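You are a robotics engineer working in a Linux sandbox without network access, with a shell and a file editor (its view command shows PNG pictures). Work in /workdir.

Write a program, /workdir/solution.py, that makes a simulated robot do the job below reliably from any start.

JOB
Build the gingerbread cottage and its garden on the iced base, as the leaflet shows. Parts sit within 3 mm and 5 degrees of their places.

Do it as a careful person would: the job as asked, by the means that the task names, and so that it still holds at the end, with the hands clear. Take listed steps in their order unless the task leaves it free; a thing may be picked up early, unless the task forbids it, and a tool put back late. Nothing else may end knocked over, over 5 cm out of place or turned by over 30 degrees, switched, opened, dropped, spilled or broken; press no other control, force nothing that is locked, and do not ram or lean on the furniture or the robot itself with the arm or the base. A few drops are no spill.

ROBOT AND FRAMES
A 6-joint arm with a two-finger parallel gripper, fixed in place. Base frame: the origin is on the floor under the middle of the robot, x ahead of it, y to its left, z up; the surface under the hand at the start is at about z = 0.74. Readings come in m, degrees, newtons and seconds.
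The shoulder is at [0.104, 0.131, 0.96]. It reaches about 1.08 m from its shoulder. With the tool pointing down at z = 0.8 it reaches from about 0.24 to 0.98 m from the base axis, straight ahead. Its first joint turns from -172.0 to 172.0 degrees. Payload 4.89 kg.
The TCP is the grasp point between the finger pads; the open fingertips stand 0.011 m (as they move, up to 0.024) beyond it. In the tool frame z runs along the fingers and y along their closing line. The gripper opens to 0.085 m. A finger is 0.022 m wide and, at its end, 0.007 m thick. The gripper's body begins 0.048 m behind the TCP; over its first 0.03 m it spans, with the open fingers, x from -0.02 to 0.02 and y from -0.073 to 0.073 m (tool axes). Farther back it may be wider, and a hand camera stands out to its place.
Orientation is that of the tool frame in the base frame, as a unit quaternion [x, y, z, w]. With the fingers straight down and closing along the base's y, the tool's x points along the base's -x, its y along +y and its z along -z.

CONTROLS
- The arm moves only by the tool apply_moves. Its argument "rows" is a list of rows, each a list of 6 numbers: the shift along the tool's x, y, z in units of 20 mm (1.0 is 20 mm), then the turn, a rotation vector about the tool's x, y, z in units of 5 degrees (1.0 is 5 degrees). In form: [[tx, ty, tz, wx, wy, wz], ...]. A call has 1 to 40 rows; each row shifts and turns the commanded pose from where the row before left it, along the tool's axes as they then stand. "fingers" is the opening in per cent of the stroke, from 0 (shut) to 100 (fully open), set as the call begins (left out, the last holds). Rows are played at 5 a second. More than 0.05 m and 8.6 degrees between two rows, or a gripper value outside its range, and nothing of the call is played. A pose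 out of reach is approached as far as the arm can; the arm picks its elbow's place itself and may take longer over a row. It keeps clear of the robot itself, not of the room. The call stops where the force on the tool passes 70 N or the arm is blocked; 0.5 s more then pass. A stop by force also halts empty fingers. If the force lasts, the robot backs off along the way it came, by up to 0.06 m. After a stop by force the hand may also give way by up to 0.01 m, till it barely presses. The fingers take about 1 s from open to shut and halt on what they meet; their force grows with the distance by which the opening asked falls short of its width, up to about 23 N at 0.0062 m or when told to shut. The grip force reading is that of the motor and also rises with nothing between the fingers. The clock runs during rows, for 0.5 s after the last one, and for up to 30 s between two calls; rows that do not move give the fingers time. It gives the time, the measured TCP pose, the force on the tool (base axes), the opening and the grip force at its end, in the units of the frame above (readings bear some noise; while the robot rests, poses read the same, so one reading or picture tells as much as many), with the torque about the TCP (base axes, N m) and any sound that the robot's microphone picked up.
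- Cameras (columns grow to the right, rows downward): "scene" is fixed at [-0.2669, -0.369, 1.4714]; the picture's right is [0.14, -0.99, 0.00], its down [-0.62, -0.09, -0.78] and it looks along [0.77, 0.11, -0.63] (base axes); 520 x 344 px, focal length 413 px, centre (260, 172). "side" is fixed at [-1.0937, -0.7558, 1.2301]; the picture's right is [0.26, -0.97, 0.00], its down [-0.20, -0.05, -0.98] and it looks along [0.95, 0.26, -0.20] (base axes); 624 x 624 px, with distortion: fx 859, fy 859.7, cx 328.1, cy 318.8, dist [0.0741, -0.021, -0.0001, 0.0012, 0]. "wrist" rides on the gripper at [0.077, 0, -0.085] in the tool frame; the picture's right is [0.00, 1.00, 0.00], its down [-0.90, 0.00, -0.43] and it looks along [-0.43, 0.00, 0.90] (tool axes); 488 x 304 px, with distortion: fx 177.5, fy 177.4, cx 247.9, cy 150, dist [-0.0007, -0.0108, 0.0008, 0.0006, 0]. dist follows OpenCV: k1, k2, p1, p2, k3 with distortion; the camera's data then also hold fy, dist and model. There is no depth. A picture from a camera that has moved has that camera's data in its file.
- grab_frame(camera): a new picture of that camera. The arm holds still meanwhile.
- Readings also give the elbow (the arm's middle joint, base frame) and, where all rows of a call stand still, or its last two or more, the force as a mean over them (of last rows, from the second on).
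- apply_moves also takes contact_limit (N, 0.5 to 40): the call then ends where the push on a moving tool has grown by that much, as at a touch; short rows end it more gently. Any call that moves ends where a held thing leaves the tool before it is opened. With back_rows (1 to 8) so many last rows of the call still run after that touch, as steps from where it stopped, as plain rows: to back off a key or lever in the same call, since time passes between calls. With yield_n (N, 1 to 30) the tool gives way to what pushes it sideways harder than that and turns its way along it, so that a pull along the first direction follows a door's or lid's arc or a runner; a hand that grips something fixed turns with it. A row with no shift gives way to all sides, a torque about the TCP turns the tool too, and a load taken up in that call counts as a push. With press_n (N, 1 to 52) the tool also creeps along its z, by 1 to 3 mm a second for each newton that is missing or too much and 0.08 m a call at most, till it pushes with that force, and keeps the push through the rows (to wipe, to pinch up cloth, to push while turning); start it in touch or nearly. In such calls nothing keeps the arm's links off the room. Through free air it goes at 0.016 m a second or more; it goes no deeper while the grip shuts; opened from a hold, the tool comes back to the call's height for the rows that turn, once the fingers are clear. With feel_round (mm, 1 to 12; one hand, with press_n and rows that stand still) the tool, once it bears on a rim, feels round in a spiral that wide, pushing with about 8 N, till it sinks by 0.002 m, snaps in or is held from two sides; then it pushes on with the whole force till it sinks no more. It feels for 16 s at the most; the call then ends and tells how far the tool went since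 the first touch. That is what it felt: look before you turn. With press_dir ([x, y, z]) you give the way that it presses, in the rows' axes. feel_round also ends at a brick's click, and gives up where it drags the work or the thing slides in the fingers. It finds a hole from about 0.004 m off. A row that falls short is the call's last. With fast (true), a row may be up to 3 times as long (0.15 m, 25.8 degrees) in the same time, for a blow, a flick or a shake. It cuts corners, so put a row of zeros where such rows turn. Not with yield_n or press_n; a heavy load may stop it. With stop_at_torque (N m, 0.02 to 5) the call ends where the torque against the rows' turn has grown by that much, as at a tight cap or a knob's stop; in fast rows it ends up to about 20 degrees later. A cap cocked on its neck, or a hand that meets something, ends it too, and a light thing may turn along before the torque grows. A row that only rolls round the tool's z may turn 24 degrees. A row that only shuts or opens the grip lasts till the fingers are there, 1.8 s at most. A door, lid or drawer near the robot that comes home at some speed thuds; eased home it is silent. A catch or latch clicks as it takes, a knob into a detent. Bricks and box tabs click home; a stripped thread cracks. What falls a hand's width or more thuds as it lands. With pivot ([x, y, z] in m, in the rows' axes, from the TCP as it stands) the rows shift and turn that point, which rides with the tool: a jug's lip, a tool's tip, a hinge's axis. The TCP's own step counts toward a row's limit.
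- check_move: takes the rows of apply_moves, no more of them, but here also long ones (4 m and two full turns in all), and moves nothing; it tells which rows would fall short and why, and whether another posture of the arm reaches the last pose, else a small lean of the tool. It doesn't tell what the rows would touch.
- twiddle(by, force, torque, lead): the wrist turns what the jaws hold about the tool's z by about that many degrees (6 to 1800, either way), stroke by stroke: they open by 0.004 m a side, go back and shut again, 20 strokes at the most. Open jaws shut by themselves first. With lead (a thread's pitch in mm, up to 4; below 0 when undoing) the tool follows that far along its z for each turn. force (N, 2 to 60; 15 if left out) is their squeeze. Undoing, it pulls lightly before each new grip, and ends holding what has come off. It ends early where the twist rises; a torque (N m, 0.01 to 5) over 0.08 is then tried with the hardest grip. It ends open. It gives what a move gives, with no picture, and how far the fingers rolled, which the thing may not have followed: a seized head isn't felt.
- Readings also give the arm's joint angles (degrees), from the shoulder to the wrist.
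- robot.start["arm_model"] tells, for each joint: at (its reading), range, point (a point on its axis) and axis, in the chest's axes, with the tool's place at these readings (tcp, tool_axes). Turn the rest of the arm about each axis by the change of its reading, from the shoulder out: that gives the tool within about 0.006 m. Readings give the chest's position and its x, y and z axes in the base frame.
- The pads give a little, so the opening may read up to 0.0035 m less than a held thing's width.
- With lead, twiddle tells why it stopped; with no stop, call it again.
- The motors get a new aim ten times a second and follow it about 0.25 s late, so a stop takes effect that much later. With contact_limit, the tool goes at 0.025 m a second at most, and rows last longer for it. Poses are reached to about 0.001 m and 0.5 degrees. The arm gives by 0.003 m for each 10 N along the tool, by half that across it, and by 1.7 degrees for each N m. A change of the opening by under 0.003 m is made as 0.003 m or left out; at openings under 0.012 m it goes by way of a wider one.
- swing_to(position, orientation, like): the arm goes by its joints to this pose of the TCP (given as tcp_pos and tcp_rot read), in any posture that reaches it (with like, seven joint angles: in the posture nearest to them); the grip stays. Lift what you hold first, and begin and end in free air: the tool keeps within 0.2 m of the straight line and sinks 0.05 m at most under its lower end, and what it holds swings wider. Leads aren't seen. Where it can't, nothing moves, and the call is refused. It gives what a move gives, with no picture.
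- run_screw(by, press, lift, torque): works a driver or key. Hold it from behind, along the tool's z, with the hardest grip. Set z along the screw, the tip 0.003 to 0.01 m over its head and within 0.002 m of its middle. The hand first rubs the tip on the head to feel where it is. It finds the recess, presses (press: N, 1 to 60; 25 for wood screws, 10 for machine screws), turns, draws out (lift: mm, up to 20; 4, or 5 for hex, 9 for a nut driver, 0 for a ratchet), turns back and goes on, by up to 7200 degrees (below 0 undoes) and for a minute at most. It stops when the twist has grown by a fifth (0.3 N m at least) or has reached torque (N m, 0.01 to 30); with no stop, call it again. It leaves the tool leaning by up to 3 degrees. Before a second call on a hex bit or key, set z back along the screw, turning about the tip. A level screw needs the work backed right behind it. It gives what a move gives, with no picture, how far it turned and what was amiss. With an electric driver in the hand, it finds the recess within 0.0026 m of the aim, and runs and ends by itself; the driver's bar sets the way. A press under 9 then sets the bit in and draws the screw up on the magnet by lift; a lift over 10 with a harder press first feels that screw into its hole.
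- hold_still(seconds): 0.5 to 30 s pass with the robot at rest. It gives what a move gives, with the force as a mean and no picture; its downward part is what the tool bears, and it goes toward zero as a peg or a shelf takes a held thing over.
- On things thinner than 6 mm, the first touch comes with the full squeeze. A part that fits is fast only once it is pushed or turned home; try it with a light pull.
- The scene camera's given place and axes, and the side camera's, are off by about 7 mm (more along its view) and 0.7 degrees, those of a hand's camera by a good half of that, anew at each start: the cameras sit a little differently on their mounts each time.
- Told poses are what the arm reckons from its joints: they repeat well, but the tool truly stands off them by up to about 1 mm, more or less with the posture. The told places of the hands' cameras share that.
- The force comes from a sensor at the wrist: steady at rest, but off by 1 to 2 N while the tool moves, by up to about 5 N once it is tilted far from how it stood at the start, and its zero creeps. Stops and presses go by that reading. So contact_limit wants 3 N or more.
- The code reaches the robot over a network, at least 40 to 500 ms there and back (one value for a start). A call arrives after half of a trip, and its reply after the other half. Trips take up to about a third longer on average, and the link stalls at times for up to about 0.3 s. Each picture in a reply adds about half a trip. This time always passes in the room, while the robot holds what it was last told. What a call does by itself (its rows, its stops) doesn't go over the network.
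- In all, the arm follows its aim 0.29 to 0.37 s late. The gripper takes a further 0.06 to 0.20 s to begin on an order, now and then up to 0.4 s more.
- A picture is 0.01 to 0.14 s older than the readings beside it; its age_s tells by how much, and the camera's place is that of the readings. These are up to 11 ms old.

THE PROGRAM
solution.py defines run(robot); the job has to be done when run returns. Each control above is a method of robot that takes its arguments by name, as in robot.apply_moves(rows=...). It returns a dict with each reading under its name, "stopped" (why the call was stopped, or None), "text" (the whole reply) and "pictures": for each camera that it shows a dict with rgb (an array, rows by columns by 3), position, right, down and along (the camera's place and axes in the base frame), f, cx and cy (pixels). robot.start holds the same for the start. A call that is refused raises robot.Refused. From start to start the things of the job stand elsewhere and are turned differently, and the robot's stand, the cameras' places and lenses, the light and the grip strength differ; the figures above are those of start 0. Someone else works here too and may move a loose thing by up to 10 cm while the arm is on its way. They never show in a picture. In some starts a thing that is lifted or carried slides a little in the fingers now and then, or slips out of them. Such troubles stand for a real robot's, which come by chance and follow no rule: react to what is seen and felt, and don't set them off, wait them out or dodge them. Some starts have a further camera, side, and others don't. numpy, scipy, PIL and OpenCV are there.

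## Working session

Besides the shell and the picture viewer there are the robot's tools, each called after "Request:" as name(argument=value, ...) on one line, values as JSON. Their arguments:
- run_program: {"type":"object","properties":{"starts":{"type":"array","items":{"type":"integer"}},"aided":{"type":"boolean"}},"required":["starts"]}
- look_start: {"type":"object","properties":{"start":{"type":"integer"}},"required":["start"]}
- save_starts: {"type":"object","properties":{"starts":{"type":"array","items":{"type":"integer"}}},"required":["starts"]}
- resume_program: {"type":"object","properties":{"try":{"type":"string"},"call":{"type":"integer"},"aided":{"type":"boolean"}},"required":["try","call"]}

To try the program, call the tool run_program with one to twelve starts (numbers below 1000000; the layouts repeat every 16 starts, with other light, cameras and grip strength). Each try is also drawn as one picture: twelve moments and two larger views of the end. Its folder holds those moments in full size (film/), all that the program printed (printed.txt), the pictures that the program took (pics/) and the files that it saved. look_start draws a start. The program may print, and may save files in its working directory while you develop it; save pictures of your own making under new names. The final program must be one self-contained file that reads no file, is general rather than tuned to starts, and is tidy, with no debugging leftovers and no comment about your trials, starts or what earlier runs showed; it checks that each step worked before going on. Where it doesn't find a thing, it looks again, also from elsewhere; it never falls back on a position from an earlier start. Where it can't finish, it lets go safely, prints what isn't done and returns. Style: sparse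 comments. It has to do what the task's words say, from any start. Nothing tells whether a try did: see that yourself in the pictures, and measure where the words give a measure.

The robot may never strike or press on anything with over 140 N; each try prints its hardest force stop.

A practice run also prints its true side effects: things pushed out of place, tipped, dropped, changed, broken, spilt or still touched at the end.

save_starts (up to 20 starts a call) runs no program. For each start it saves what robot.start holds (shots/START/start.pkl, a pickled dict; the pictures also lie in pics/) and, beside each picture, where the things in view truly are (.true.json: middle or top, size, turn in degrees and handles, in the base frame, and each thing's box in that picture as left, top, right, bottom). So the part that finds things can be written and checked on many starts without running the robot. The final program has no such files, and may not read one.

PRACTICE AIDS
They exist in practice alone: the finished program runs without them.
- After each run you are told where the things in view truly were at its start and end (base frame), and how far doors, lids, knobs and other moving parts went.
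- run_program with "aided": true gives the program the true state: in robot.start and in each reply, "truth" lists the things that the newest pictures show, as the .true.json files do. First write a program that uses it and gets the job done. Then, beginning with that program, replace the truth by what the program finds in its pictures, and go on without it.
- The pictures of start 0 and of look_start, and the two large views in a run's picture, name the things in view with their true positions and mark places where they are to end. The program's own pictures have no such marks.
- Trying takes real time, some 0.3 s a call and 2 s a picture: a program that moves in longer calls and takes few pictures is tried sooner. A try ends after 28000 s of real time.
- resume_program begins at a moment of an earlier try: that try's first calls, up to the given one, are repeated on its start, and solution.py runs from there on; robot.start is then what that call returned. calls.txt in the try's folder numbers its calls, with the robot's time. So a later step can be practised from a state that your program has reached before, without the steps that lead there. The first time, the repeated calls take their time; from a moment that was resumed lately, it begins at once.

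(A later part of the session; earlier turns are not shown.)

View /workdir/tmp/a.png

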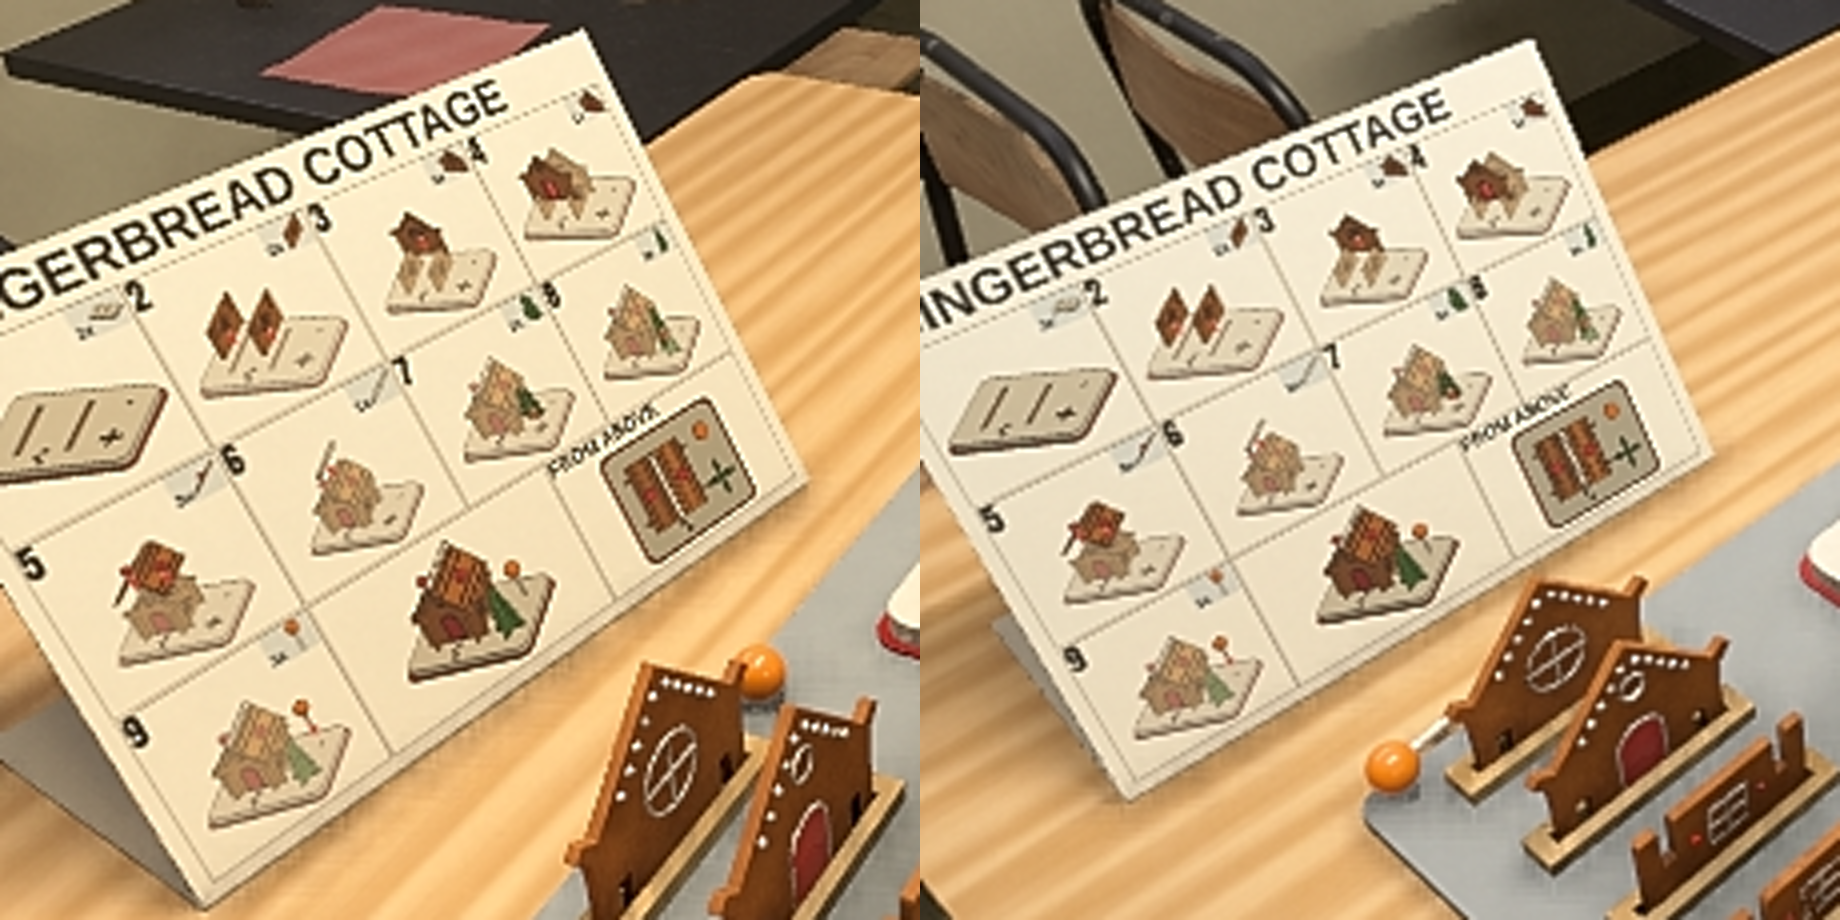

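```bash
cd /workdir; cat > solution.py <<'E'
import numpy as np, pickle
from scipy.spatial.transform import Rotation as Rot

def pose(r):
    return np.array(r['tcp_pos']), Rot.from_quat(r['tcp_rot']).as_matrix()

def rows_to(p0,R0,p1,R1,step=0.04,ang=8.0):
    rv=Rot.from_matrix(R0.T@R1).as_rotvec()
    n=max(1,int(np.ceil(max(np.linalg.norm(p1-p0)/step,np.degrees(np.linalg.norm(rv))/ang))))
    rows=[];R=R0
    for i in range(n):
        rows.append(list(R.T@(p1-p0)/n/0.02)+list(np.degrees(rv)/n/5))
        R=R@Rot.from_rotvec(rv/n).as_matrix()
    return [[float(x) for x in r] for r in rows]

def run(robot):
    st={'r':robot.start}
    log=[]
    tr={t['name']:t for t in robot.start['truth']}
    print(robot.start['truth'][0])
    b=np.array(tr['iced cottage base']['centre']); b[2]=0.75
    B=Rot.from_euler('z',tr['iced cottage base']['yaw'],degrees=True).as_matrix()
    cam=np.array([0.077,0,-0.085])
    def go(p,R,**k):
        rows=rows_to(*pose(st['r']),p,R)
        while rows:
            st['r']=robot.apply_moves(rows=rows[:38]+[[0]*6]*2,**k); rows=rows[38:]
        return st['r']
    def look(target,az,el,d):
        # az: heading of the view in the board frame; el: degrees below level
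        a,e=np.radians([az,el])
        al=B@np.array([np.cos(a)*np.cos(e),np.sin(a)*np.cos(e),-np.sin(e)])
        y=B@np.array([-np.sin(a),np.cos(a),0])
        C=np.column_stack([np.cross(y,al),y,al])
        R=C@Rot.from_euler('y',25.5,degrees=True).as_matrix()
        p=b+B@np.array(target)-al*d-R@cam
        cur=pose(st['r'])
        hz=max(cur[0][2],p[2],0.93)
        go(np.r_[cur[0][:2],hz],cur[1]); go(np.r_[p[:2],hz],R)
        r=go(p,R)
        print(r['text'], list(r['pictures']))
        g=robot.grab_frame(camera='wrist')
        log.append(g)
        print('want',p, g.keys())
    look([0,0,0.018],90,64.5,0.25)
    look([0,0,0.018],90,90,0.18)
    look([-0.3,0.0,0.03],90,64.5,0.25)
    look([0.28,0.0,0.03],90,64.5,0.25)
    look([-0.2,0.3,0.12],90,45,0.3)
    pickle.dump(log,open('log.pkl','wb'))
E
```

```text
(no output)
```

Request:
run_program(starts=[7], aided=true)

```text
start 7: the program ran to its end; ended at 31 s after 20 calls; force stops 0; side effects: none; picture: runs/002_start7/film.png
truly, at the start (base frame, m): gingerbread wall middle [0.633, 0.003, 0.783], turned -135.0 degrees; gingerbread wall middle [0.682, -0.046, 0.783], turned -135.0 degrees; door gable middle [0.732, -0.096, 0.809], turned -135.0 degrees; window gable middle [0.781, -0.145, 0.809], turned -135.0 degrees; gingerbread roof middle [0.258, -0.385, 0.763], turned -45.0 degrees; gingerbread roof middle [0.329, -0.456, 0.763], turned -45.0 degrees; striped candy stick middle [0.212, -0.502, 0.77], turned -135.0 degrees; notched tree biscuit middle [0.406, -0.513, 0.791], turned -135.0 degrees; pointed tree biscuit middle [0.336, -0.583, 0.802], turned -135.0 degrees; orange lollipop middle [0.739, -0.249, 0.756], turned -112.0 degrees; iced cottage base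 middle [0.491, -0.279, 0.759], turned -135.0 degrees; grey biscuit board middle [0.491, -0.279, 0.755], turned -135.0 degrees; cottage leaflet middle [0.865, -0.396, 0.873], turned -147.0 degrees
truly, at the end (base frame, m): gingerbread wall middle [0.633, 0.003, 0.783], turned -135.0 degrees; gingerbread wall middle [0.682, -0.046, 0.783], turned -135.0 degrees; door gable middle [0.732, -0.096, 0.809], turned -135.0 degrees; window gable middle [0.781, -0.145, 0.809], turned -135.0 degrees; gingerbread roof middle [0.258, -0.385, 0.763], turned -45.0 degrees; gingerbread roof middle [0.329, -0.456, 0.763], turned -45.0 degrees; striped candy stick middle [0.212, -0.502, 0.77], turned -135.0 degrees; notched tree biscuit middle [0.406, -0.513, 0.791], turned -135.0 degrees; pointed tree biscuit middle [0.336, -0.583, 0.802], turned -135.0 degrees; orange lollipop middle [0.739, -0.249, 0.756], turned -112.0 degrees; cottage leaflet middle [0.865, -0.396, 0.873], turned -147.0 degrees; iced cottage base middle [0.491, -0.279, 0.759], turned -135.0 degrees; grey biscuit board middle [0.491, -0.279, 0.755], turned -135.0 degrees
]
chest position: [-0.0, 0.0, 0.9601]
chest axes: [[1.0, 0.0, 0.0], [0.0, 1.0, 0.0], [0.0, 0.0, 1.0]] []
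want [ 0.46934289 -0.25734289  0.90864632] dict_keys(['stopped', 'text', 'taken', 'truth', 'pictures'])
clock: 10.8
tcp_pos: [0.5147, -0.3023, 0.8385]
tcp_rot: [0.375, 0.9, 0.086, -0.203]
wrist_force: [-0.2, -1.0, -0.2]
mean force: [0.29, -1.21, -0.74]
torque: [0.14, -0.03, -0.01]
gripper_width: 0.0852
gripper_force: 0.0
joint angles: [-47.4, 31.4, 0.0, 93.2, 99.1, 90.9, -2.0]
elbow: [0.215, -0.1579, 1.323]
joints allow a turn about the tool's z of: [170.0, -170.0]
chest position: [-0.0, 0.0, 0.9601]
chest axes: [[1.0, 0.0, 0.0], [0.0, 1.0, 0.0], [0.0, 0.0, 1.0]] []
want [ 0.51426779 -0.30226779  0.8381309 ] dict_keys(['stopped', 'text', 'taken', 'truth', 'pictures'])
clock: 16.8
tcp_pos: [0.6819, -0.0456, 0.9206]
tcp_rot: [0.382, 0.924, -0.002, -0.001]
wrist_force: [-0.3, 0.1, 0.4]
mean force: [-0.25, 0.17, 0.14]
torque: [-0.01, -0.04, 0.02]
gripper_width: 0.0852
gripper_force: 0.0
joint angles: [-16.5, 23.0, 0.0, 95.7, 118.6, 90.3, 28.4]
elbow: [0.2211, -0.0399, 1.351]
joints allow a turn about the tool's z of: [140.0, -200.0]
chest position: [-0.0, 0.0, 0.9601]
chest axes: [[1.0, 0.0, 0.0], [0.0, 1.0, 0.0], [0.0, 0.0, 1.0]] []
want [ 0.68147493 -0.04521086  0.92064632] dict_keys(['stopped', 'text', 'taken', 'truth', 'pictures'])
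clock: 23.8
tcp_pos: [0.2712, -0.455, 0.9211]
tcp_rot: [0.382, 0.924, -0.002, 0.002]
wrist_force: [-0.3, 0.0, 0.3]
mean force: [-0.41, 0.09, 0.36]
torque: [0.0, -0.05, 0.02]
gripper_width: 0.0852
gripper_force: 0.0
joint angles: [-80.7, 7.7, 0.0, 116.3, 124.2, 89.9, -35.8]
elbow: [0.0761, -0.055, 1.3811]
joints allow a turn about the tool's z of: [210.0, -140.0]
chest position: [-0.0, 0.0, 0.9601]
chest axes: [[1.0, 0.0, 0.0], [0.0, 1.0, 0.0], [0.0, 0.0, 1.0]] []
want [ 0.27135299 -0.45533279  0.92064632] dict_keys(['stopped', 'text', 'taken', 'truth', 'pictures'])
clock: 30.9
tcp_pos: [0.7664, -0.2719, 1.0279]
tcp_rot: [0.375, 0.912, -0.062, 0.156]
wrist_force: [-0.8, 0.8, 0.9]
mean force: [-0.77, 0.57, 0.59]
torque: [-0.08, -0.06, 0.0]
gripper_width: 0.0852
gripper_force: 0.0
joint angles: [-29.7, 28.1, 0.0, 78.3, 125.1, 94.8, 14.3]
elbow: [0.237, -0.093, 1.335]
joints allow a turn about the tool's z of: [160.0, -190.0]
chest position: [-0.0, 0.0, 0.9601]
chest axes: [[1.0, 0.0, 0.0], [0.0, 1.0, 0.0], [0.0, 0.0, 1.0]] []
want [ 0.76594075 -0.27109804  1.02771064] dict_keys(['stopped', 'text', 'taken', 'truth', 'pictures'])
```

```bash
cd /workdir; ls -R runs/002_start7 | head -60; head -30 runs/002_start7/printed.txt; cat runs/002_start7/calls.txt | cut -c1-200 | head -30
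cat > tmp/mont.py <<'E'
import sys, cv2, numpy as np
# usage: mont.py out scale cols files...
out,sc,cols=sys.argv[1],float(sys.argv[2]),int(sys.argv[3])
ims=[]
for f in sys.argv[4:]:
    im=cv2.imread(f); im=cv2.resize(im,None,fx=sc,fy=sc,interpolation=cv2.INTER_CUBIC)
    cv2.putText(im,f.split('/')[-1][:-4],(5,18),0,0.55,(0,255,255),1,cv2.LINE_AA); ims.append(im)
H=max(i.shape[0] for i in ims);W=max(i.shape[1] for i in ims)
ims=[cv2.copyMakeBorder(i,0,H-i.shape[0],0,W-i.shape[1],0) for i in ims]
while len(ims)%cols: ims.append(np.zeros_like(ims[0]))
cv2.imwrite(out,np.vstack([np.hstack(ims[i:i+cols]) for i in range(0,len(ims),cols)]))
E
python3 tmp/mont.py tmp/a.png 2 2 runs/002_start7/pics/*wrist.png
```

```text
runs/002_start7:
calls.txt
film
film.png
log.pkl
pics
printed.txt
solution.py

runs/002_start7/film:
00_0s.png
01_6s.png
02_6s.png
03_11s.png
04_11s.png
05_17s.png
06_17s.png
07_22s.png
08_22s.png
09_30s.png
10_30s.png
11_31s.png

runs/002_start7/pics:
000_scene.json
000_scene.png
000_side.json
000_side.png
000_wrist.json
000_wrist.png
005_wrist.json
005_wrist.png
010_wrist.json
010_wrist.png
015_wrist.json
015_wrist.png
020_wrist.json
020_wrist.png
025_wrist.json
025_wrist.png
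{'name': 'gingerbread wall', 'centre': [0.633, 0.003, 0.783], 'size': [0.116, 0.007, 0.066], 'yaw': -135.0, 'tilt': 0, 'foot_top_z': [0.75, 0.816]}
clock: 5.7
tcp_pos: [0.4695, -0.2569, 0.9088]
tcp_rot: [0.385, 0.923, -0.001, 0.0]
wrist_force: [-0.3, -0.2, 0.7]
mean force: [0.17, -0.23, 0.01]
torque: [0.04, -0.03, 0.01]
gripper_width: 0.0852
gripper_force: 0.0
joint angles: [-48.2, 6.5, 0.0, 119.8, 126.4, 90.1, -2.9]
elbow: [0.0968, -0.031, 1.3819]
joints allow a turn about the tool's z of: [170.0, -170.0]
chest position: [-0.0, 0.0, 0.9601]
chest axes: [[1.0, 0.0, 0.0], [0.0, 1.0, 0.0], [0.0, 0.0, 1.0]] []
want [ 0.46934289 -0.25734289  0.90864632] dict_keys(['stopped', 'text', 'taken', 'truth', 'pictures'])
clock: 10.8
tcp_pos: [0.5147, -0.3023, 0.8385]
tcp_rot: [0.375, 0.9, 0.086, -0.203]
wrist_force: [-0.2, -1.0, -0.2]
mean force: [0.29, -1.21, -0.74]
torque: [0.14, -0.03, -0.01]
gripper_width: 0.0852
gripper_force: 0.0
joint angles: [-47.4, 31.4, 0.0, 93.2, 99.1, 90.9, -2.0]
elbow: [0.215, -0.1579, 1.323]
joints allow a turn about the tool's z of: [170.0, -170.0]
chest position: [-0.0, 0.0, 0.9601]
chest axes: [[1.0, 0.0, 0.0], [0.0, 1.0, 0.0], [0.0, 0.0, 1.0]] []
want [ 0.51426779 -0.30226779  0.8381309 ] dict_keys(['stopped', 'text', 'taken', 'truth', 'pictures'])
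clock: 16.8
1 1.4 s apply_moves
2 3.7 s apply_moves
3 5.7 s apply_moves
4 5.8 s grab_frame
5 7.1 s apply_moves
6 9.1 s apply_moves
7 10.8 s apply_moves
8 10.9 s grab_frame
9 12.7 s apply_moves
10 15.4 s apply_moves
11 16.8 s apply_moves
12 16.9 s grab_frame
13 18.3 s apply_moves
14 22.4 s apply_moves
15 23.8 s apply_moves
16 23.8 s grab_frame
17 25.6 s apply_moves
18 29.6 s apply_moves
19 30.9 s apply_moves
20 31.0 s grab_frame
```

View /workdir/tmp/a.png

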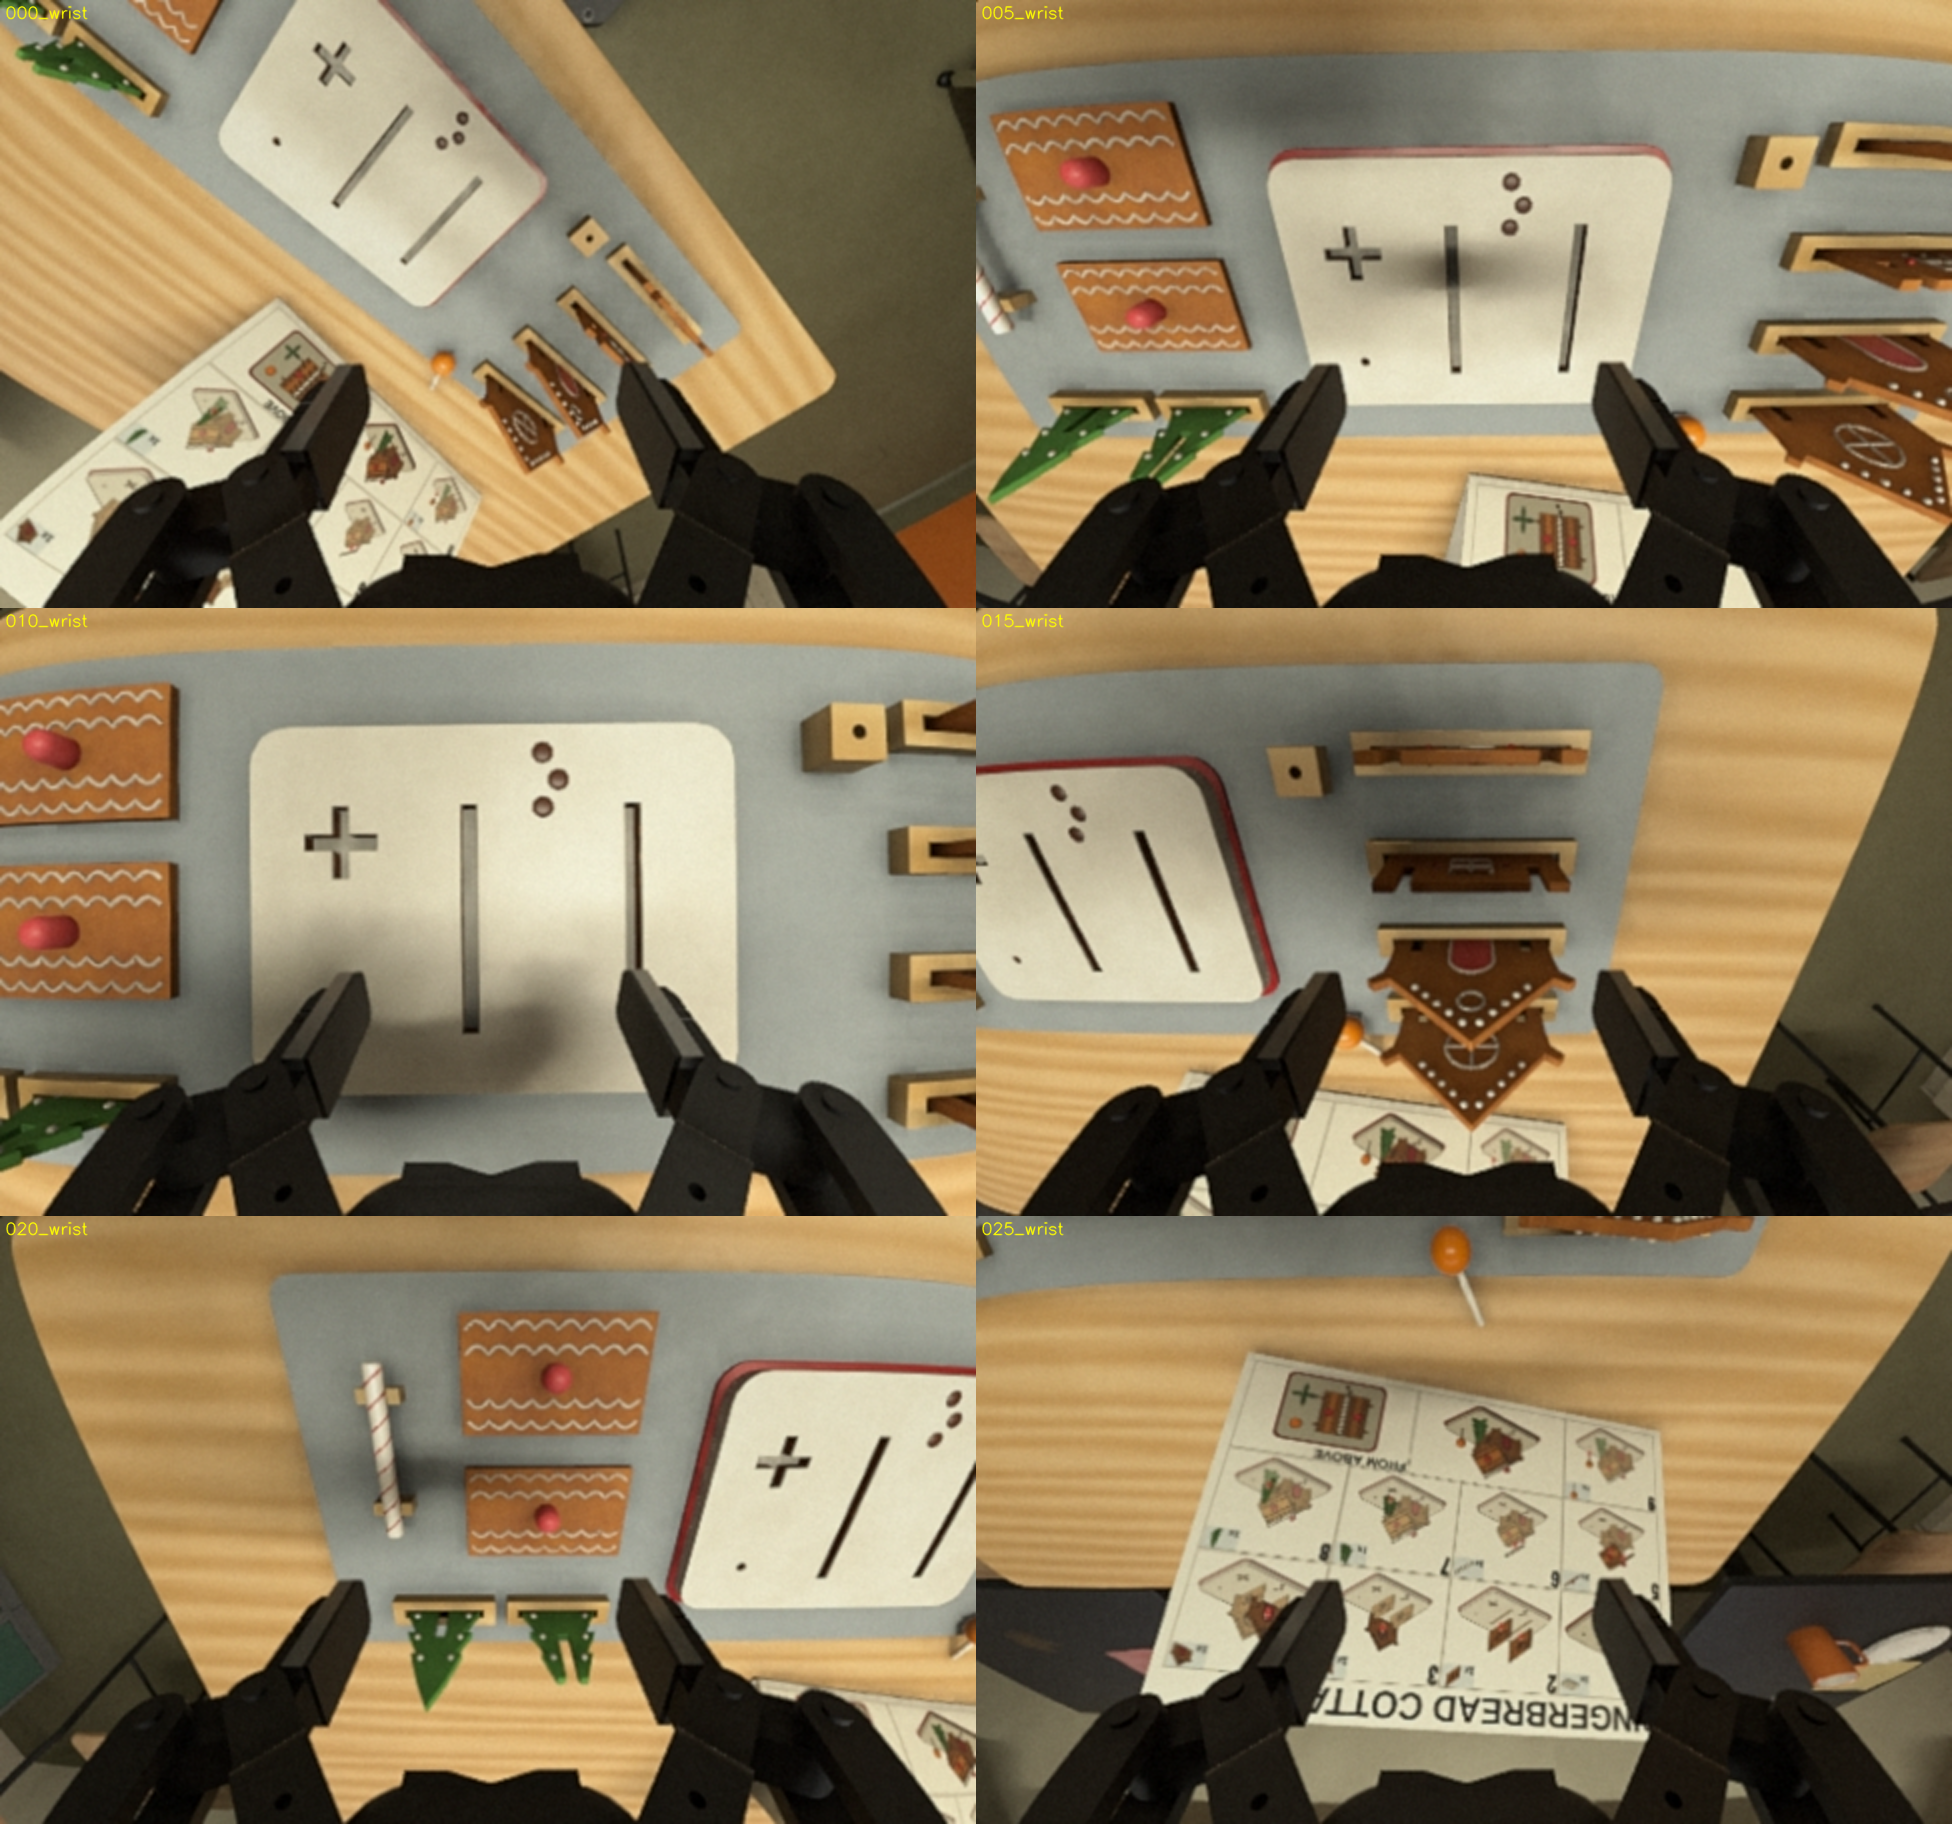

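View /workdir/runs/002_start7/film.png

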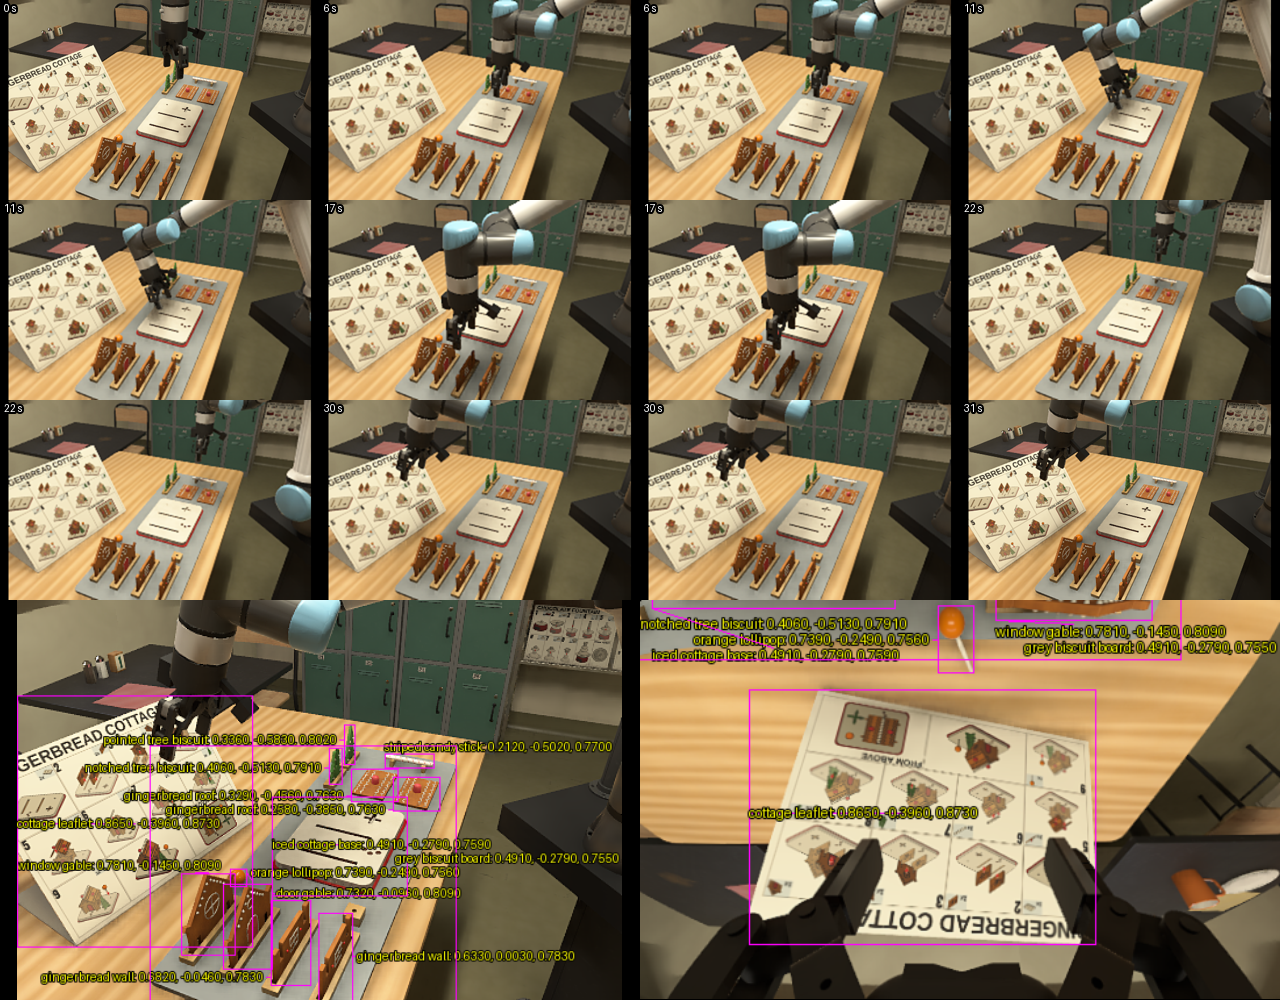

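```bash
cd /workdir; python3 - <<'E'
import pickle
l=pickle.load(open('runs/002_start7/log.pkl','rb'))
print(l[-1]['truth'][-1], [t for t in l[-1]['truth'] if 'leaf' in t['name']]); print(l[-1]['text'], l[-1]['taken'])
print({k:v for k,v in l[-1]['pictures']['wrist'].items() if k!='rgb'})
E
cat > solution.py <<'E'
import numpy as np, pickle
from scipy.spatial.transform import Rotation as Rot

def pose(r):
    return np.array(r['tcp_pos']), Rot.from_quat(r['tcp_rot']).as_matrix()

def rows_to(p0,R0,p1,R1,step=0.04,ang=8.0):
    rv=Rot.from_matrix(R0.T@R1).as_rotvec()
    n=max(1,int(np.ceil(max(np.linalg.norm(p1-p0)/step,np.degrees(np.linalg.norm(rv))/ang))))
    rows=[];R=R0
    for i in range(n):
        rows.append(list(R.T@(p1-p0)/n/0.02)+list(np.degrees(rv)/n/5))
        R=R@Rot.from_rotvec(rv/n).as_matrix()
    return [[float(x) for x in r] for r in rows]

def run(robot):
    st={'r':robot.start}
    log=[]
    tr={t['name']:t for t in robot.start['truth']}
    b=np.array(tr['iced cottage base']['centre']); b[2]=0.75
    B=Rot.from_euler('z',tr['iced cottage base']['yaw'],degrees=True).as_matrix()
    cam=np.array([0.077,0,-0.085])
    def go(p,R,**k):
        rows=rows_to(*pose(st['r']),p,R)
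        while rows:
            st['r']=robot.apply_moves(rows=rows[:37]+[[0]*6]*3,**k); rows=rows[37:]
        return st['r']
    def look(target,az,el,d,direct=False,world=False):
        a,e=np.radians([az,el])
        al=B@np.array([np.cos(a)*np.cos(e),np.sin(a)*np.cos(e),-np.sin(e)])
        y=B@np.array([-np.sin(a),np.cos(a),0])
        C=np.column_stack([np.cross(y,al),y,al])
        R=C@Rot.from_euler('y',25.5,degrees=True).as_matrix()
        p=(np.array(target) if world else b+B@np.array(target))-al*d-R@cam
        cur=pose(st['r'])
        if not direct:
            hz=max(cur[0][2],p[2],0.94)
            go(np.r_[cur[0][:2],hz],cur[1]); go(np.r_[p[:2],hz],R)
        r=go(p,R)
        g=robot.grab_frame(camera='wrist')
        log.append((r,g))
        print(len(log)-1,target,az,el,d,'err',np.round(pose(r)[0]-p,4),r['joint angles'],r['stopped'])
    for az in (90,0,180):
        look([0,0,0.018],az,90,0.17)
        look([0,0,0.018],az,60,0.2,True)
    look([-0.05,0,0.018],270,64,0.2)
    look([-0.05,0,0.018],180,64,0.2)
    look([-0.05,0,0.018],90,64,0.2)
    # leaflet
    L=np.array([0.865,-0.396,0.873]); ya=np.radians(-147)
    ex=np.array([np.cos(ya),np.sin(ya),0]); ey=np.array([-np.sin(ya),np.cos(ya),0])
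    up=ey*0.66+np.array([0,0,0.75])
    look(L,78,35,0.28,world=True)
    for j in (0.09,0.03,-0.03,-0.08):
        for i in (-0.13,-0.045,0.045,0.13):
            look(L+ex*i+up*j,78,40,0.17,True,True)
    look(L,78,35,0.28,True,True)
    pickle.dump(log,open('log.pkl','wb'))
E
```

```text
{'name': 'grey biscuit board', 'centre': [0.491, -0.279, 0.755], 'size': [0.84, 0.3, 0.03], 'yaw': -135.0, 'tilt': 0, 'foot_top_z': [0.74, 0.77]} [{'name': 'cottage leaflet', 'centre': [0.865, -0.396, 0.873], 'size': [0.42, 0.193, 0.265], 'yaw': -147.0, 'tilt': 0, 'foot_top_z': [0.74, 1.005]}]
taken 
{'position': array([ 0.6957, -0.201 ,  1.082 ]), 'right': array([0.7042, 0.71  , 0.0022]), 'down': array([ 0.5025, -0.5006,  0.7049]), 'along': array([ 0.5015, -0.4953, -0.7093]), 'f': 177.5, 'cx': 247.9, 'cy': 150.0, 'fy': 177.4, 'dist': array([-0.0007, -0.0108,  0.0008,  0.0006,  0.    ]), 'model': 'radial', 'age_s': 0.04}
```

```bash
cd /workdir; python3 - <<'E'
s=open('solution.py').read()
s=s.replace("up=ey*0.66+np.array([0,0,0.75])","up=ey*0.454+np.array([0,0,0.891]); L=L-0.029*ey")
s=s.replace("look(L+ex*i+up*j,78,40,0.17,True,True)","look(L+ex*i+up*j,78,42 if j>-0.05 else 50,0.16,True,True)")
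s=s.replace("(0.09,0.03,-0.03,-0.08)","(0.08,0.02,-0.06)").replace("(-0.13,-0.045,0.045,0.13)","(-0.15,-0.05,0.05,0.15)")
open('solution.py','w').write(s)
E
```

```text
(no output)
```

Request:
run_program(starts=[7], aided=true)

```text
start 7: the program ran to its end; ended at 78 s after 60 calls; force stops 0; side effects: none; picture: runs/003_start7/film.png
truly, at the start (base frame, m): gingerbread wall middle [0.633, 0.003, 0.783], turned -135.0 degrees; gingerbread wall middle [0.682, -0.046, 0.783], turned -135.0 degrees; door gable middle [0.732, -0.096, 0.809], turned -135.0 degrees; window gable middle [0.781, -0.145, 0.809], turned -135.0 degrees; gingerbread roof middle [0.258, -0.385, 0.763], turned -45.0 degrees; gingerbread roof middle [0.329, -0.456, 0.763], turned -45.0 degrees; striped candy stick middle [0.212, -0.502, 0.77], turned -135.0 degrees; notched tree biscuit middle [0.406, -0.513, 0.791], turned -135.0 degrees; pointed tree biscuit middle [0.336, -0.583, 0.802], turned -135.0 degrees; orange lollipop middle [0.739, -0.249, 0.756], turned -112.0 degrees; iced cottage base middle [0.491, -0.279, 0.759], turned -135.0 degrees; grey biscuit board middle [0.491, -0.279, 0.755], turned -135.0 degrees; cottage leaflet middle [0.865, -0.396, 0.873], turned -147.0 degrees
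truly, at the end (base frame, m): gingerbread wall middle [0.633, 0.003, 0.783], turned -135.0 degrees; gingerbread wall middle [0.682, -0.046, 0.783], turned -135.0 degrees; door gable middle [0.732, -0.096, 0.809], turned -135.0 degrees; window gable middle [0.781, -0.145, 0.809], turned -135.0 degrees; gingerbread roof middle [0.258, -0.385, 0.763], turned -45.0 degrees; gingerbread roof middle [0.329, -0.456, 0.763], turned -45.0 degrees; striped candy stick middle [0.212, -0.502, 0.77], turned -135.0 degrees; notched tree biscuit middle [0.406, -0.513, 0.791], turned -135.0 degrees; pointed tree biscuit middle [0.336, -0.583, 0.802], turned -135.0 degrees; orange lollipop middle [0.739, -0.249, 0.756], turned -112.0 degrees; cottage leaflet middle [0.865, -0.396, 0.873], turned -147.0 degrees; iced cottage base middle [0.491, -0.279, 0.759], turned -135.0 degrees; grey biscuit board middle [0.491, -0.279, 0.755], turned -135.0 degrees
65.9, 69.7] None
3 [0, 0, 0.018] 0 60 0.2 err [ 0.0007 -0.0003 -0.    ] [-44.1, 15.8, 0.0, 116.8, 132.6, 94.2, 90.9] None
4 [0, 0, 0.018] 180 90 0.17 err [-0.007  -0.0086  0.1109] [-38.9, 7.8, 0.0, 117.6, 134.7, 104.1, 175.5] None
5 [0, 0, 0.018] 180 60 0.2 err [0.0271 0.0262 0.0764] [-39.0, 7.7, 0.0, 117.7, 134.8, 104.1, 175.4] None
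6 [-0.05, 0, 0.018] 270 64 0.2 err [-0.0236 -0.0139  0.0682] [-40.2, 8.5, 0.0, 116.9, 133.3, 100.8, 175.1] None
7 [-0.05, 0, 0.018] 180 64 0.2 err [-0.011  -0.015   0.0763] [-40.6, 7.7, 0.0, 116.3, 131.7, 100.4, 175.2] None
8 [-0.05, 0, 0.018] 90 64 0.2 err [-0.0007  0.0001  0.0002] [-42.3, 14.9, 0.0, 117.8, 133.0, 90.1, 2.8] None
9 [ 0.84920547 -0.37167855  0.873     ] 78 35 0.28 err [ 0.0005 -0.0004  0.0002] [-25.8, 31.2, 0.0, 82.7, 139.7, 105.2, 27.8] None
10 [ 0.99478734 -0.32044321  0.94428   ] 78 42 0.16 err [-0.015   0.0037  0.0003] [-23.3, 73.0, 0.0, 1.2, 94.0, 102.7, 31.5] None
11 [ 0.91092029 -0.37490712  0.94428   ] 78 42 0.16 err [-0.0002 -0.0004 -0.0004] [-29.0, 54.3, 0.0, 38.1, 112.5, 100.3, 26.3] None
12 [ 0.82705323 -0.42937102  0.94428   ] 78 42 0.16 err [ 0.0002  0.0002 -0.0002] [-35.4, 44.1, 0.0, 56.9, 122.1, 98.0, 20.2] None
13 [ 0.74318617 -0.48383492  0.94428   ] 78 42 0.16 err [0.     0.0001 0.0002] [-42.7, 37.1, 0.0, 69.1, 128.1, 95.4, 13.4] None
14 [ 0.97995138 -0.29759783  0.89082   ] 78 42 0.16 err [-0.0003  0.0004 -0.0009] [-22.2, 66.2, 0.0, 22.7, 107.6, 102.5, 32.8] None
15 [ 0.89608432 -0.35206173  0.89082   ] 78 42 0.16 err [ 0.0002 -0.0004  0.0004] [-27.9, 51.6, 0.0, 50.9, 122.5, 101.1, 27.1] None
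16 [ 0.81221726 -0.40652563  0.89082   ] 78 42 0.16 err [ 0.0001 -0.0002 -0.0002] [-34.7, 42.8, 0.0, 67.5, 131.4, 98.2, 20.7] None
17 [ 0.72835021 -0.46098954  0.89082   ] 78 42 0.16 err [ 0.0005 -0.0002 -0.0004] [-42.2, 36.6, 0.0, 78.6, 137.1, 95.4, 13.7] None
18 [ 0.96017009 -0.26713731  0.81954   ] 78 50 0.16 err [-0.0007  0.0001 -0.0008] [-22.3, 66.7, 0.0, 28.5, 107.0, 98.3, 33.7] None
19 [ 0.87630303 -0.32160122  0.81954   ] 78 50 0.16 err [0.     0.     0.0001] [-28.1, 53.6, 0.0, 54.3, 120.6, 97.1, 28.0] None
20 [ 0.79243597 -0.37606512  0.81954   ] 78 50 0.16 err [ 0.0003  0.0006 -0.0004] [-34.8, 45.4, 0.0, 70.0, 128.7, 95.1, 21.5] None
21 [ 0.70856892 -0.43052902  0.81954   ] 78 50 0.16 err [-0.0003 -0.0005 -0.0004] [-42.3, 39.3, 0.0, 81.4, 135.0, 93.4, 14.7] None
22 [ 0.84920547 -0.37167855  0.873     ] 78 35 0.28 err [-0.0001  0.0006 -0.0006] [-25.9, 31.0, 0.0, 83.2, 140.2, 104.7, 27.5] None
```

```bash
cd /workdir; cat > tmp/leaf.py <<'E'
import pickle, numpy as np, cv2
log=pickle.load(open('runs/003_start7/log.pkl','rb'))
def proj(c,P):
    Rm=np.array([c['right'],c['down'],c['along']])
    K=np.array([[c['f'],0,c['cx']],[0,c['fy'],c['cy']],[0,0,1]])
    q=(P-c['position'])@Rm.T
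    x=q[...,0]/q[...,2];y=q[...,1]/q[...,2];r=x*x+y*y
    k=c['dist'];f=1+k[0]*r+k[1]*r*r
    return (c['f']*(x*f+2*k[2]*x*y+k[3]*(r+2*x*x))+c['cx']).astype('f4'),(c['fy']*(y*f+k[2]*(r+2*y*y)+2*k[3]*x*y)+c['cy']).astype('f4')
ya=np.radians(-147)
ex=np.array([np.cos(ya),np.sin(ya),0]); ey=np.array([-np.sin(ya),np.cos(ya),0])
up=ey*0.454+np.array([0,0,0.891]); L=np.array([0.865,-0.396,0.873])-0.029*ey
k=10; ims=[]
for j in (0.08,0.02,-0.06):
    for i in (-0.15,-0.05,0.05,0.15):
        c=log[k][1]['pictures']['wrist'];k+=1
        a,b=np.meshgrid(np.linspace(-0.07,0.07,500)+i,np.linspace(0.06,-0.08,500)+j)
        P=L+a[...,None]*ex+b[...,None]*up
        ims.append(cv2.remap(c['rgb'][:,:,::-1],*proj(c,P),cv2.INTER_CUBIC))
cv2.imwrite('tmp/a.png',np.vstack([np.hstack(ims[i:i+4]) for i in (0,4,8)]))
E
python3 tmp/leaf.py
```

```text
(no output)
```

View /workdir/tmp/a.png

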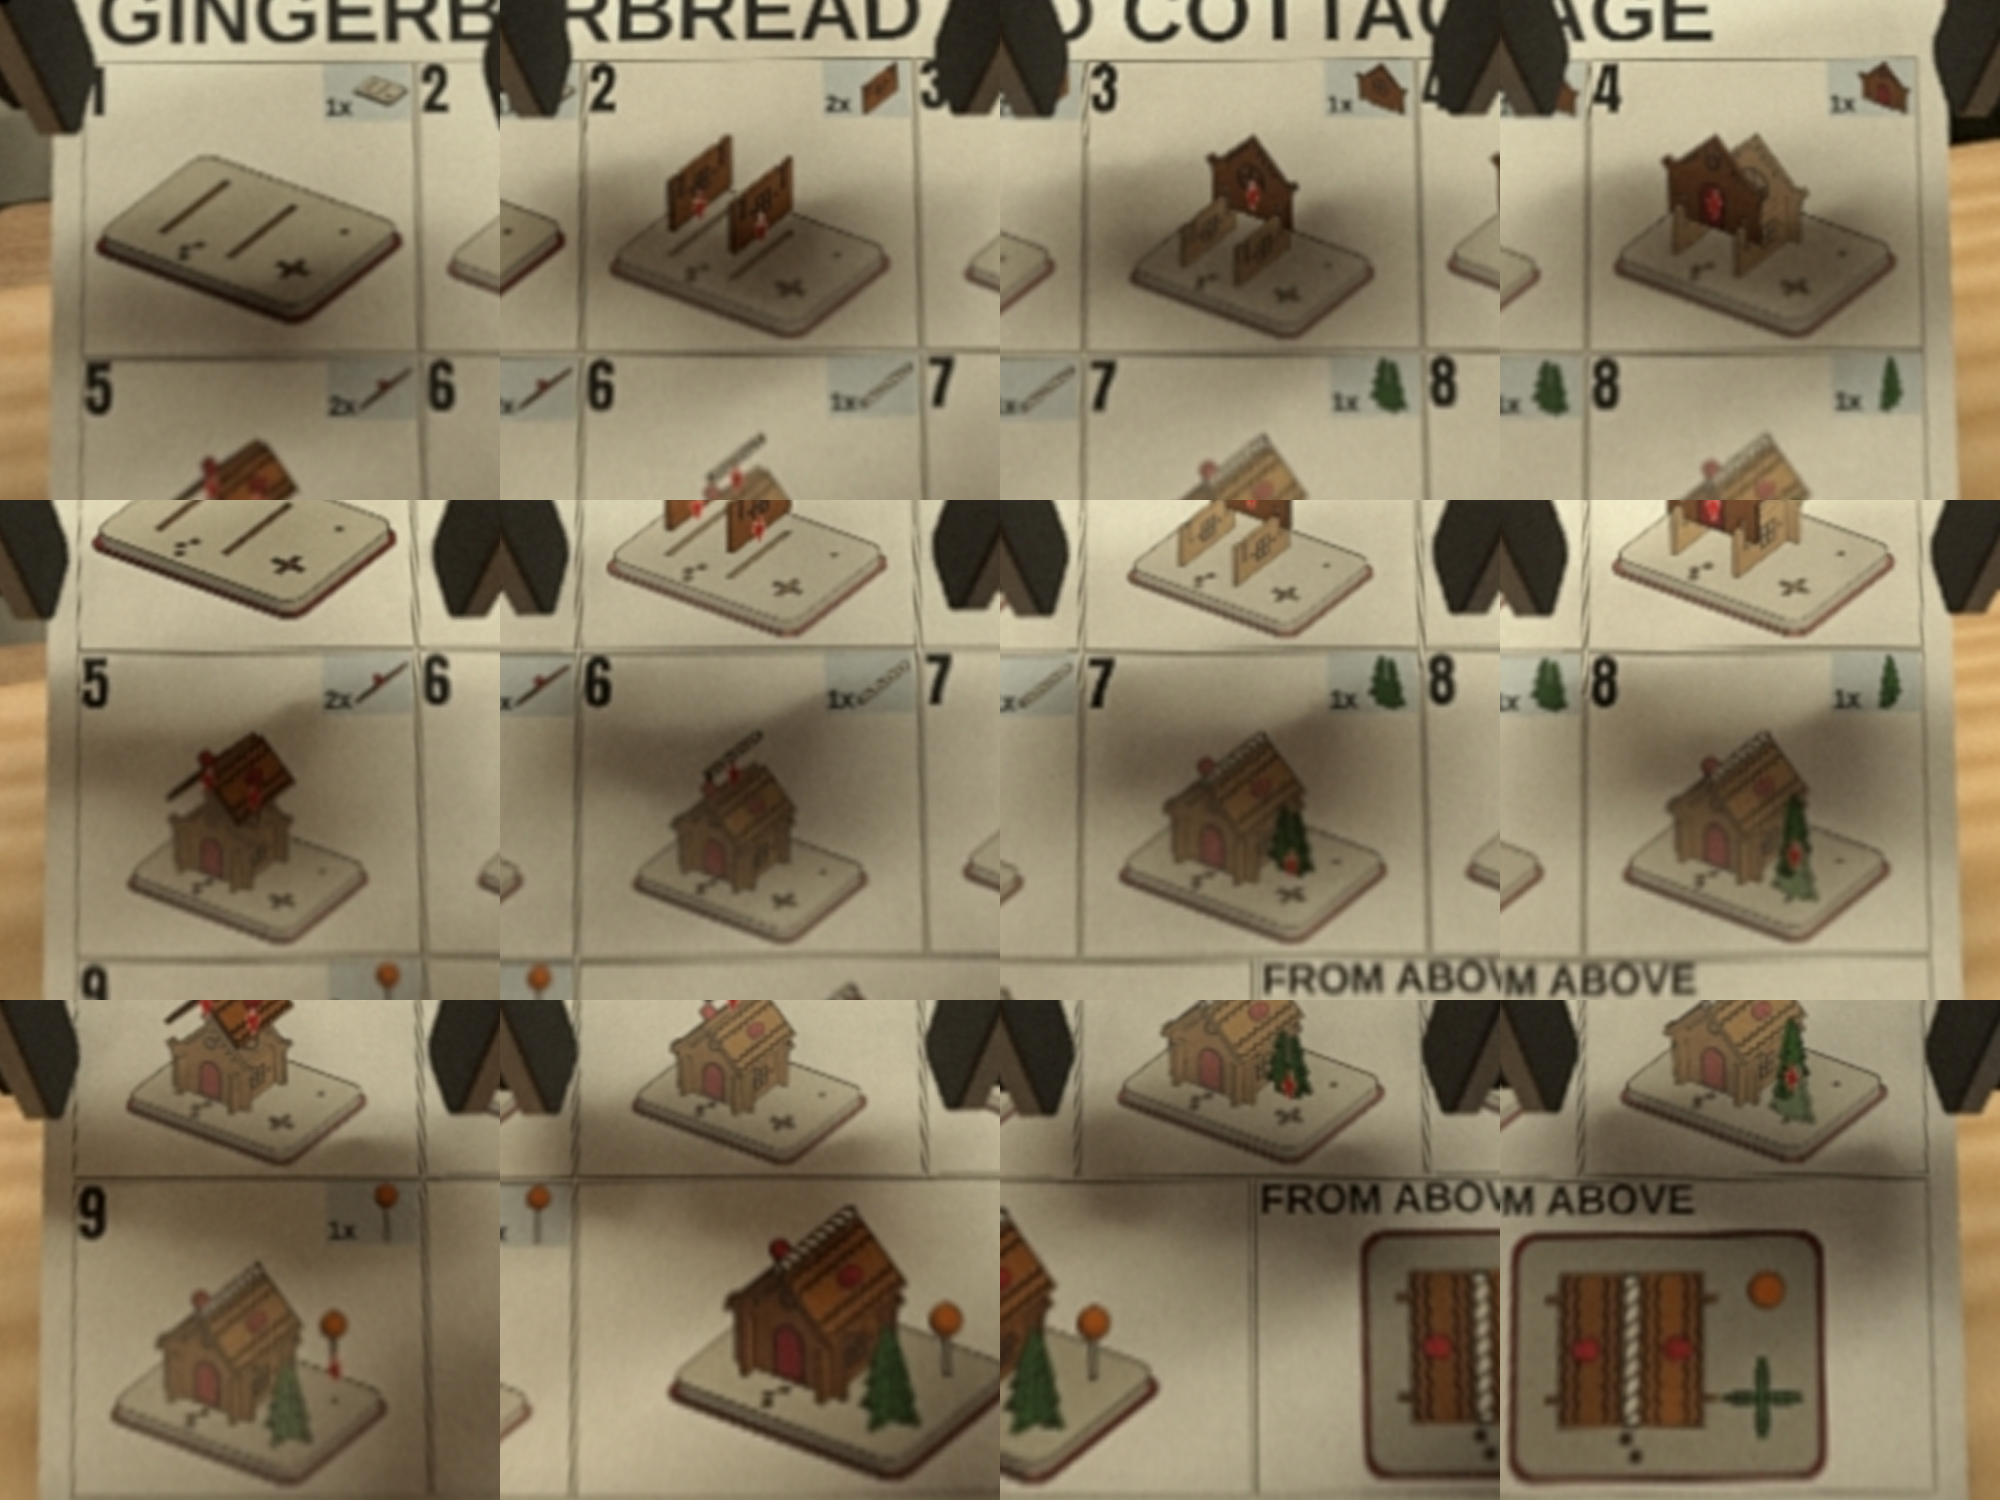

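```bash
cd /workdir; python3 - <<'E'
s=open('solution.py').read()
i=s.index("    for az in (90,0,180):")
s=s[:i]+'''    for az in (90,0,-45,45,135,180):
        look([0,0,0.018],az,85,0.17)
        look([0,0,0.018],az,55,0.2,True)
    look([-0.3,-0.1,0.03],135,64,0.2)
    look([-0.3,-0.1,0.03],90,45,0.17)
    look([-0.3,-0.1,0.04],90,30,0.16,True)
    look([-0.3,0.04,0.07],90,45,0.17)
    look([-0.3,0.04,0.07],90,35,0.18,True)
    look([-0.3,0.04,0.07],60,50,0.18,True)
    look([-0.3,-0.065,0.05],0,70,0.17)
    look([-0.3,0.075,0.08],0,70,0.17)
    look([-0.3,0.075,0.08],-45,70,0.2)
    look([-0.3,0.11,0.07],-80,65,0.18)
    look([-0.21,-0.1,0.02],0,75,0.15)
    look([0.24,-0.04,0.02],90,85,0.16)
    look([0.24,-0.09,0.02],90,40,0.15)
    look([0.355,-0.04,0.02],90,80,0.15)
    look([0.275,0.105,0.05],90,45,0.16)
    look([0.275,0.105,0.05],90,35,0.17,True)
    look([0.275,0.105,0.05],0,70,0.17)
    look([0.355,-0.04,0.02],0,45,0.15)
    look([-0.197,0.154,0.01],90,75,0.15)
    look([-0.197,0.154,0.01],20,70,0.15)
    pickle.dump(log,open('log.pkl','wb'))
'''
open('solution.py','w').write(s)
E
```

```text
(no output)
```

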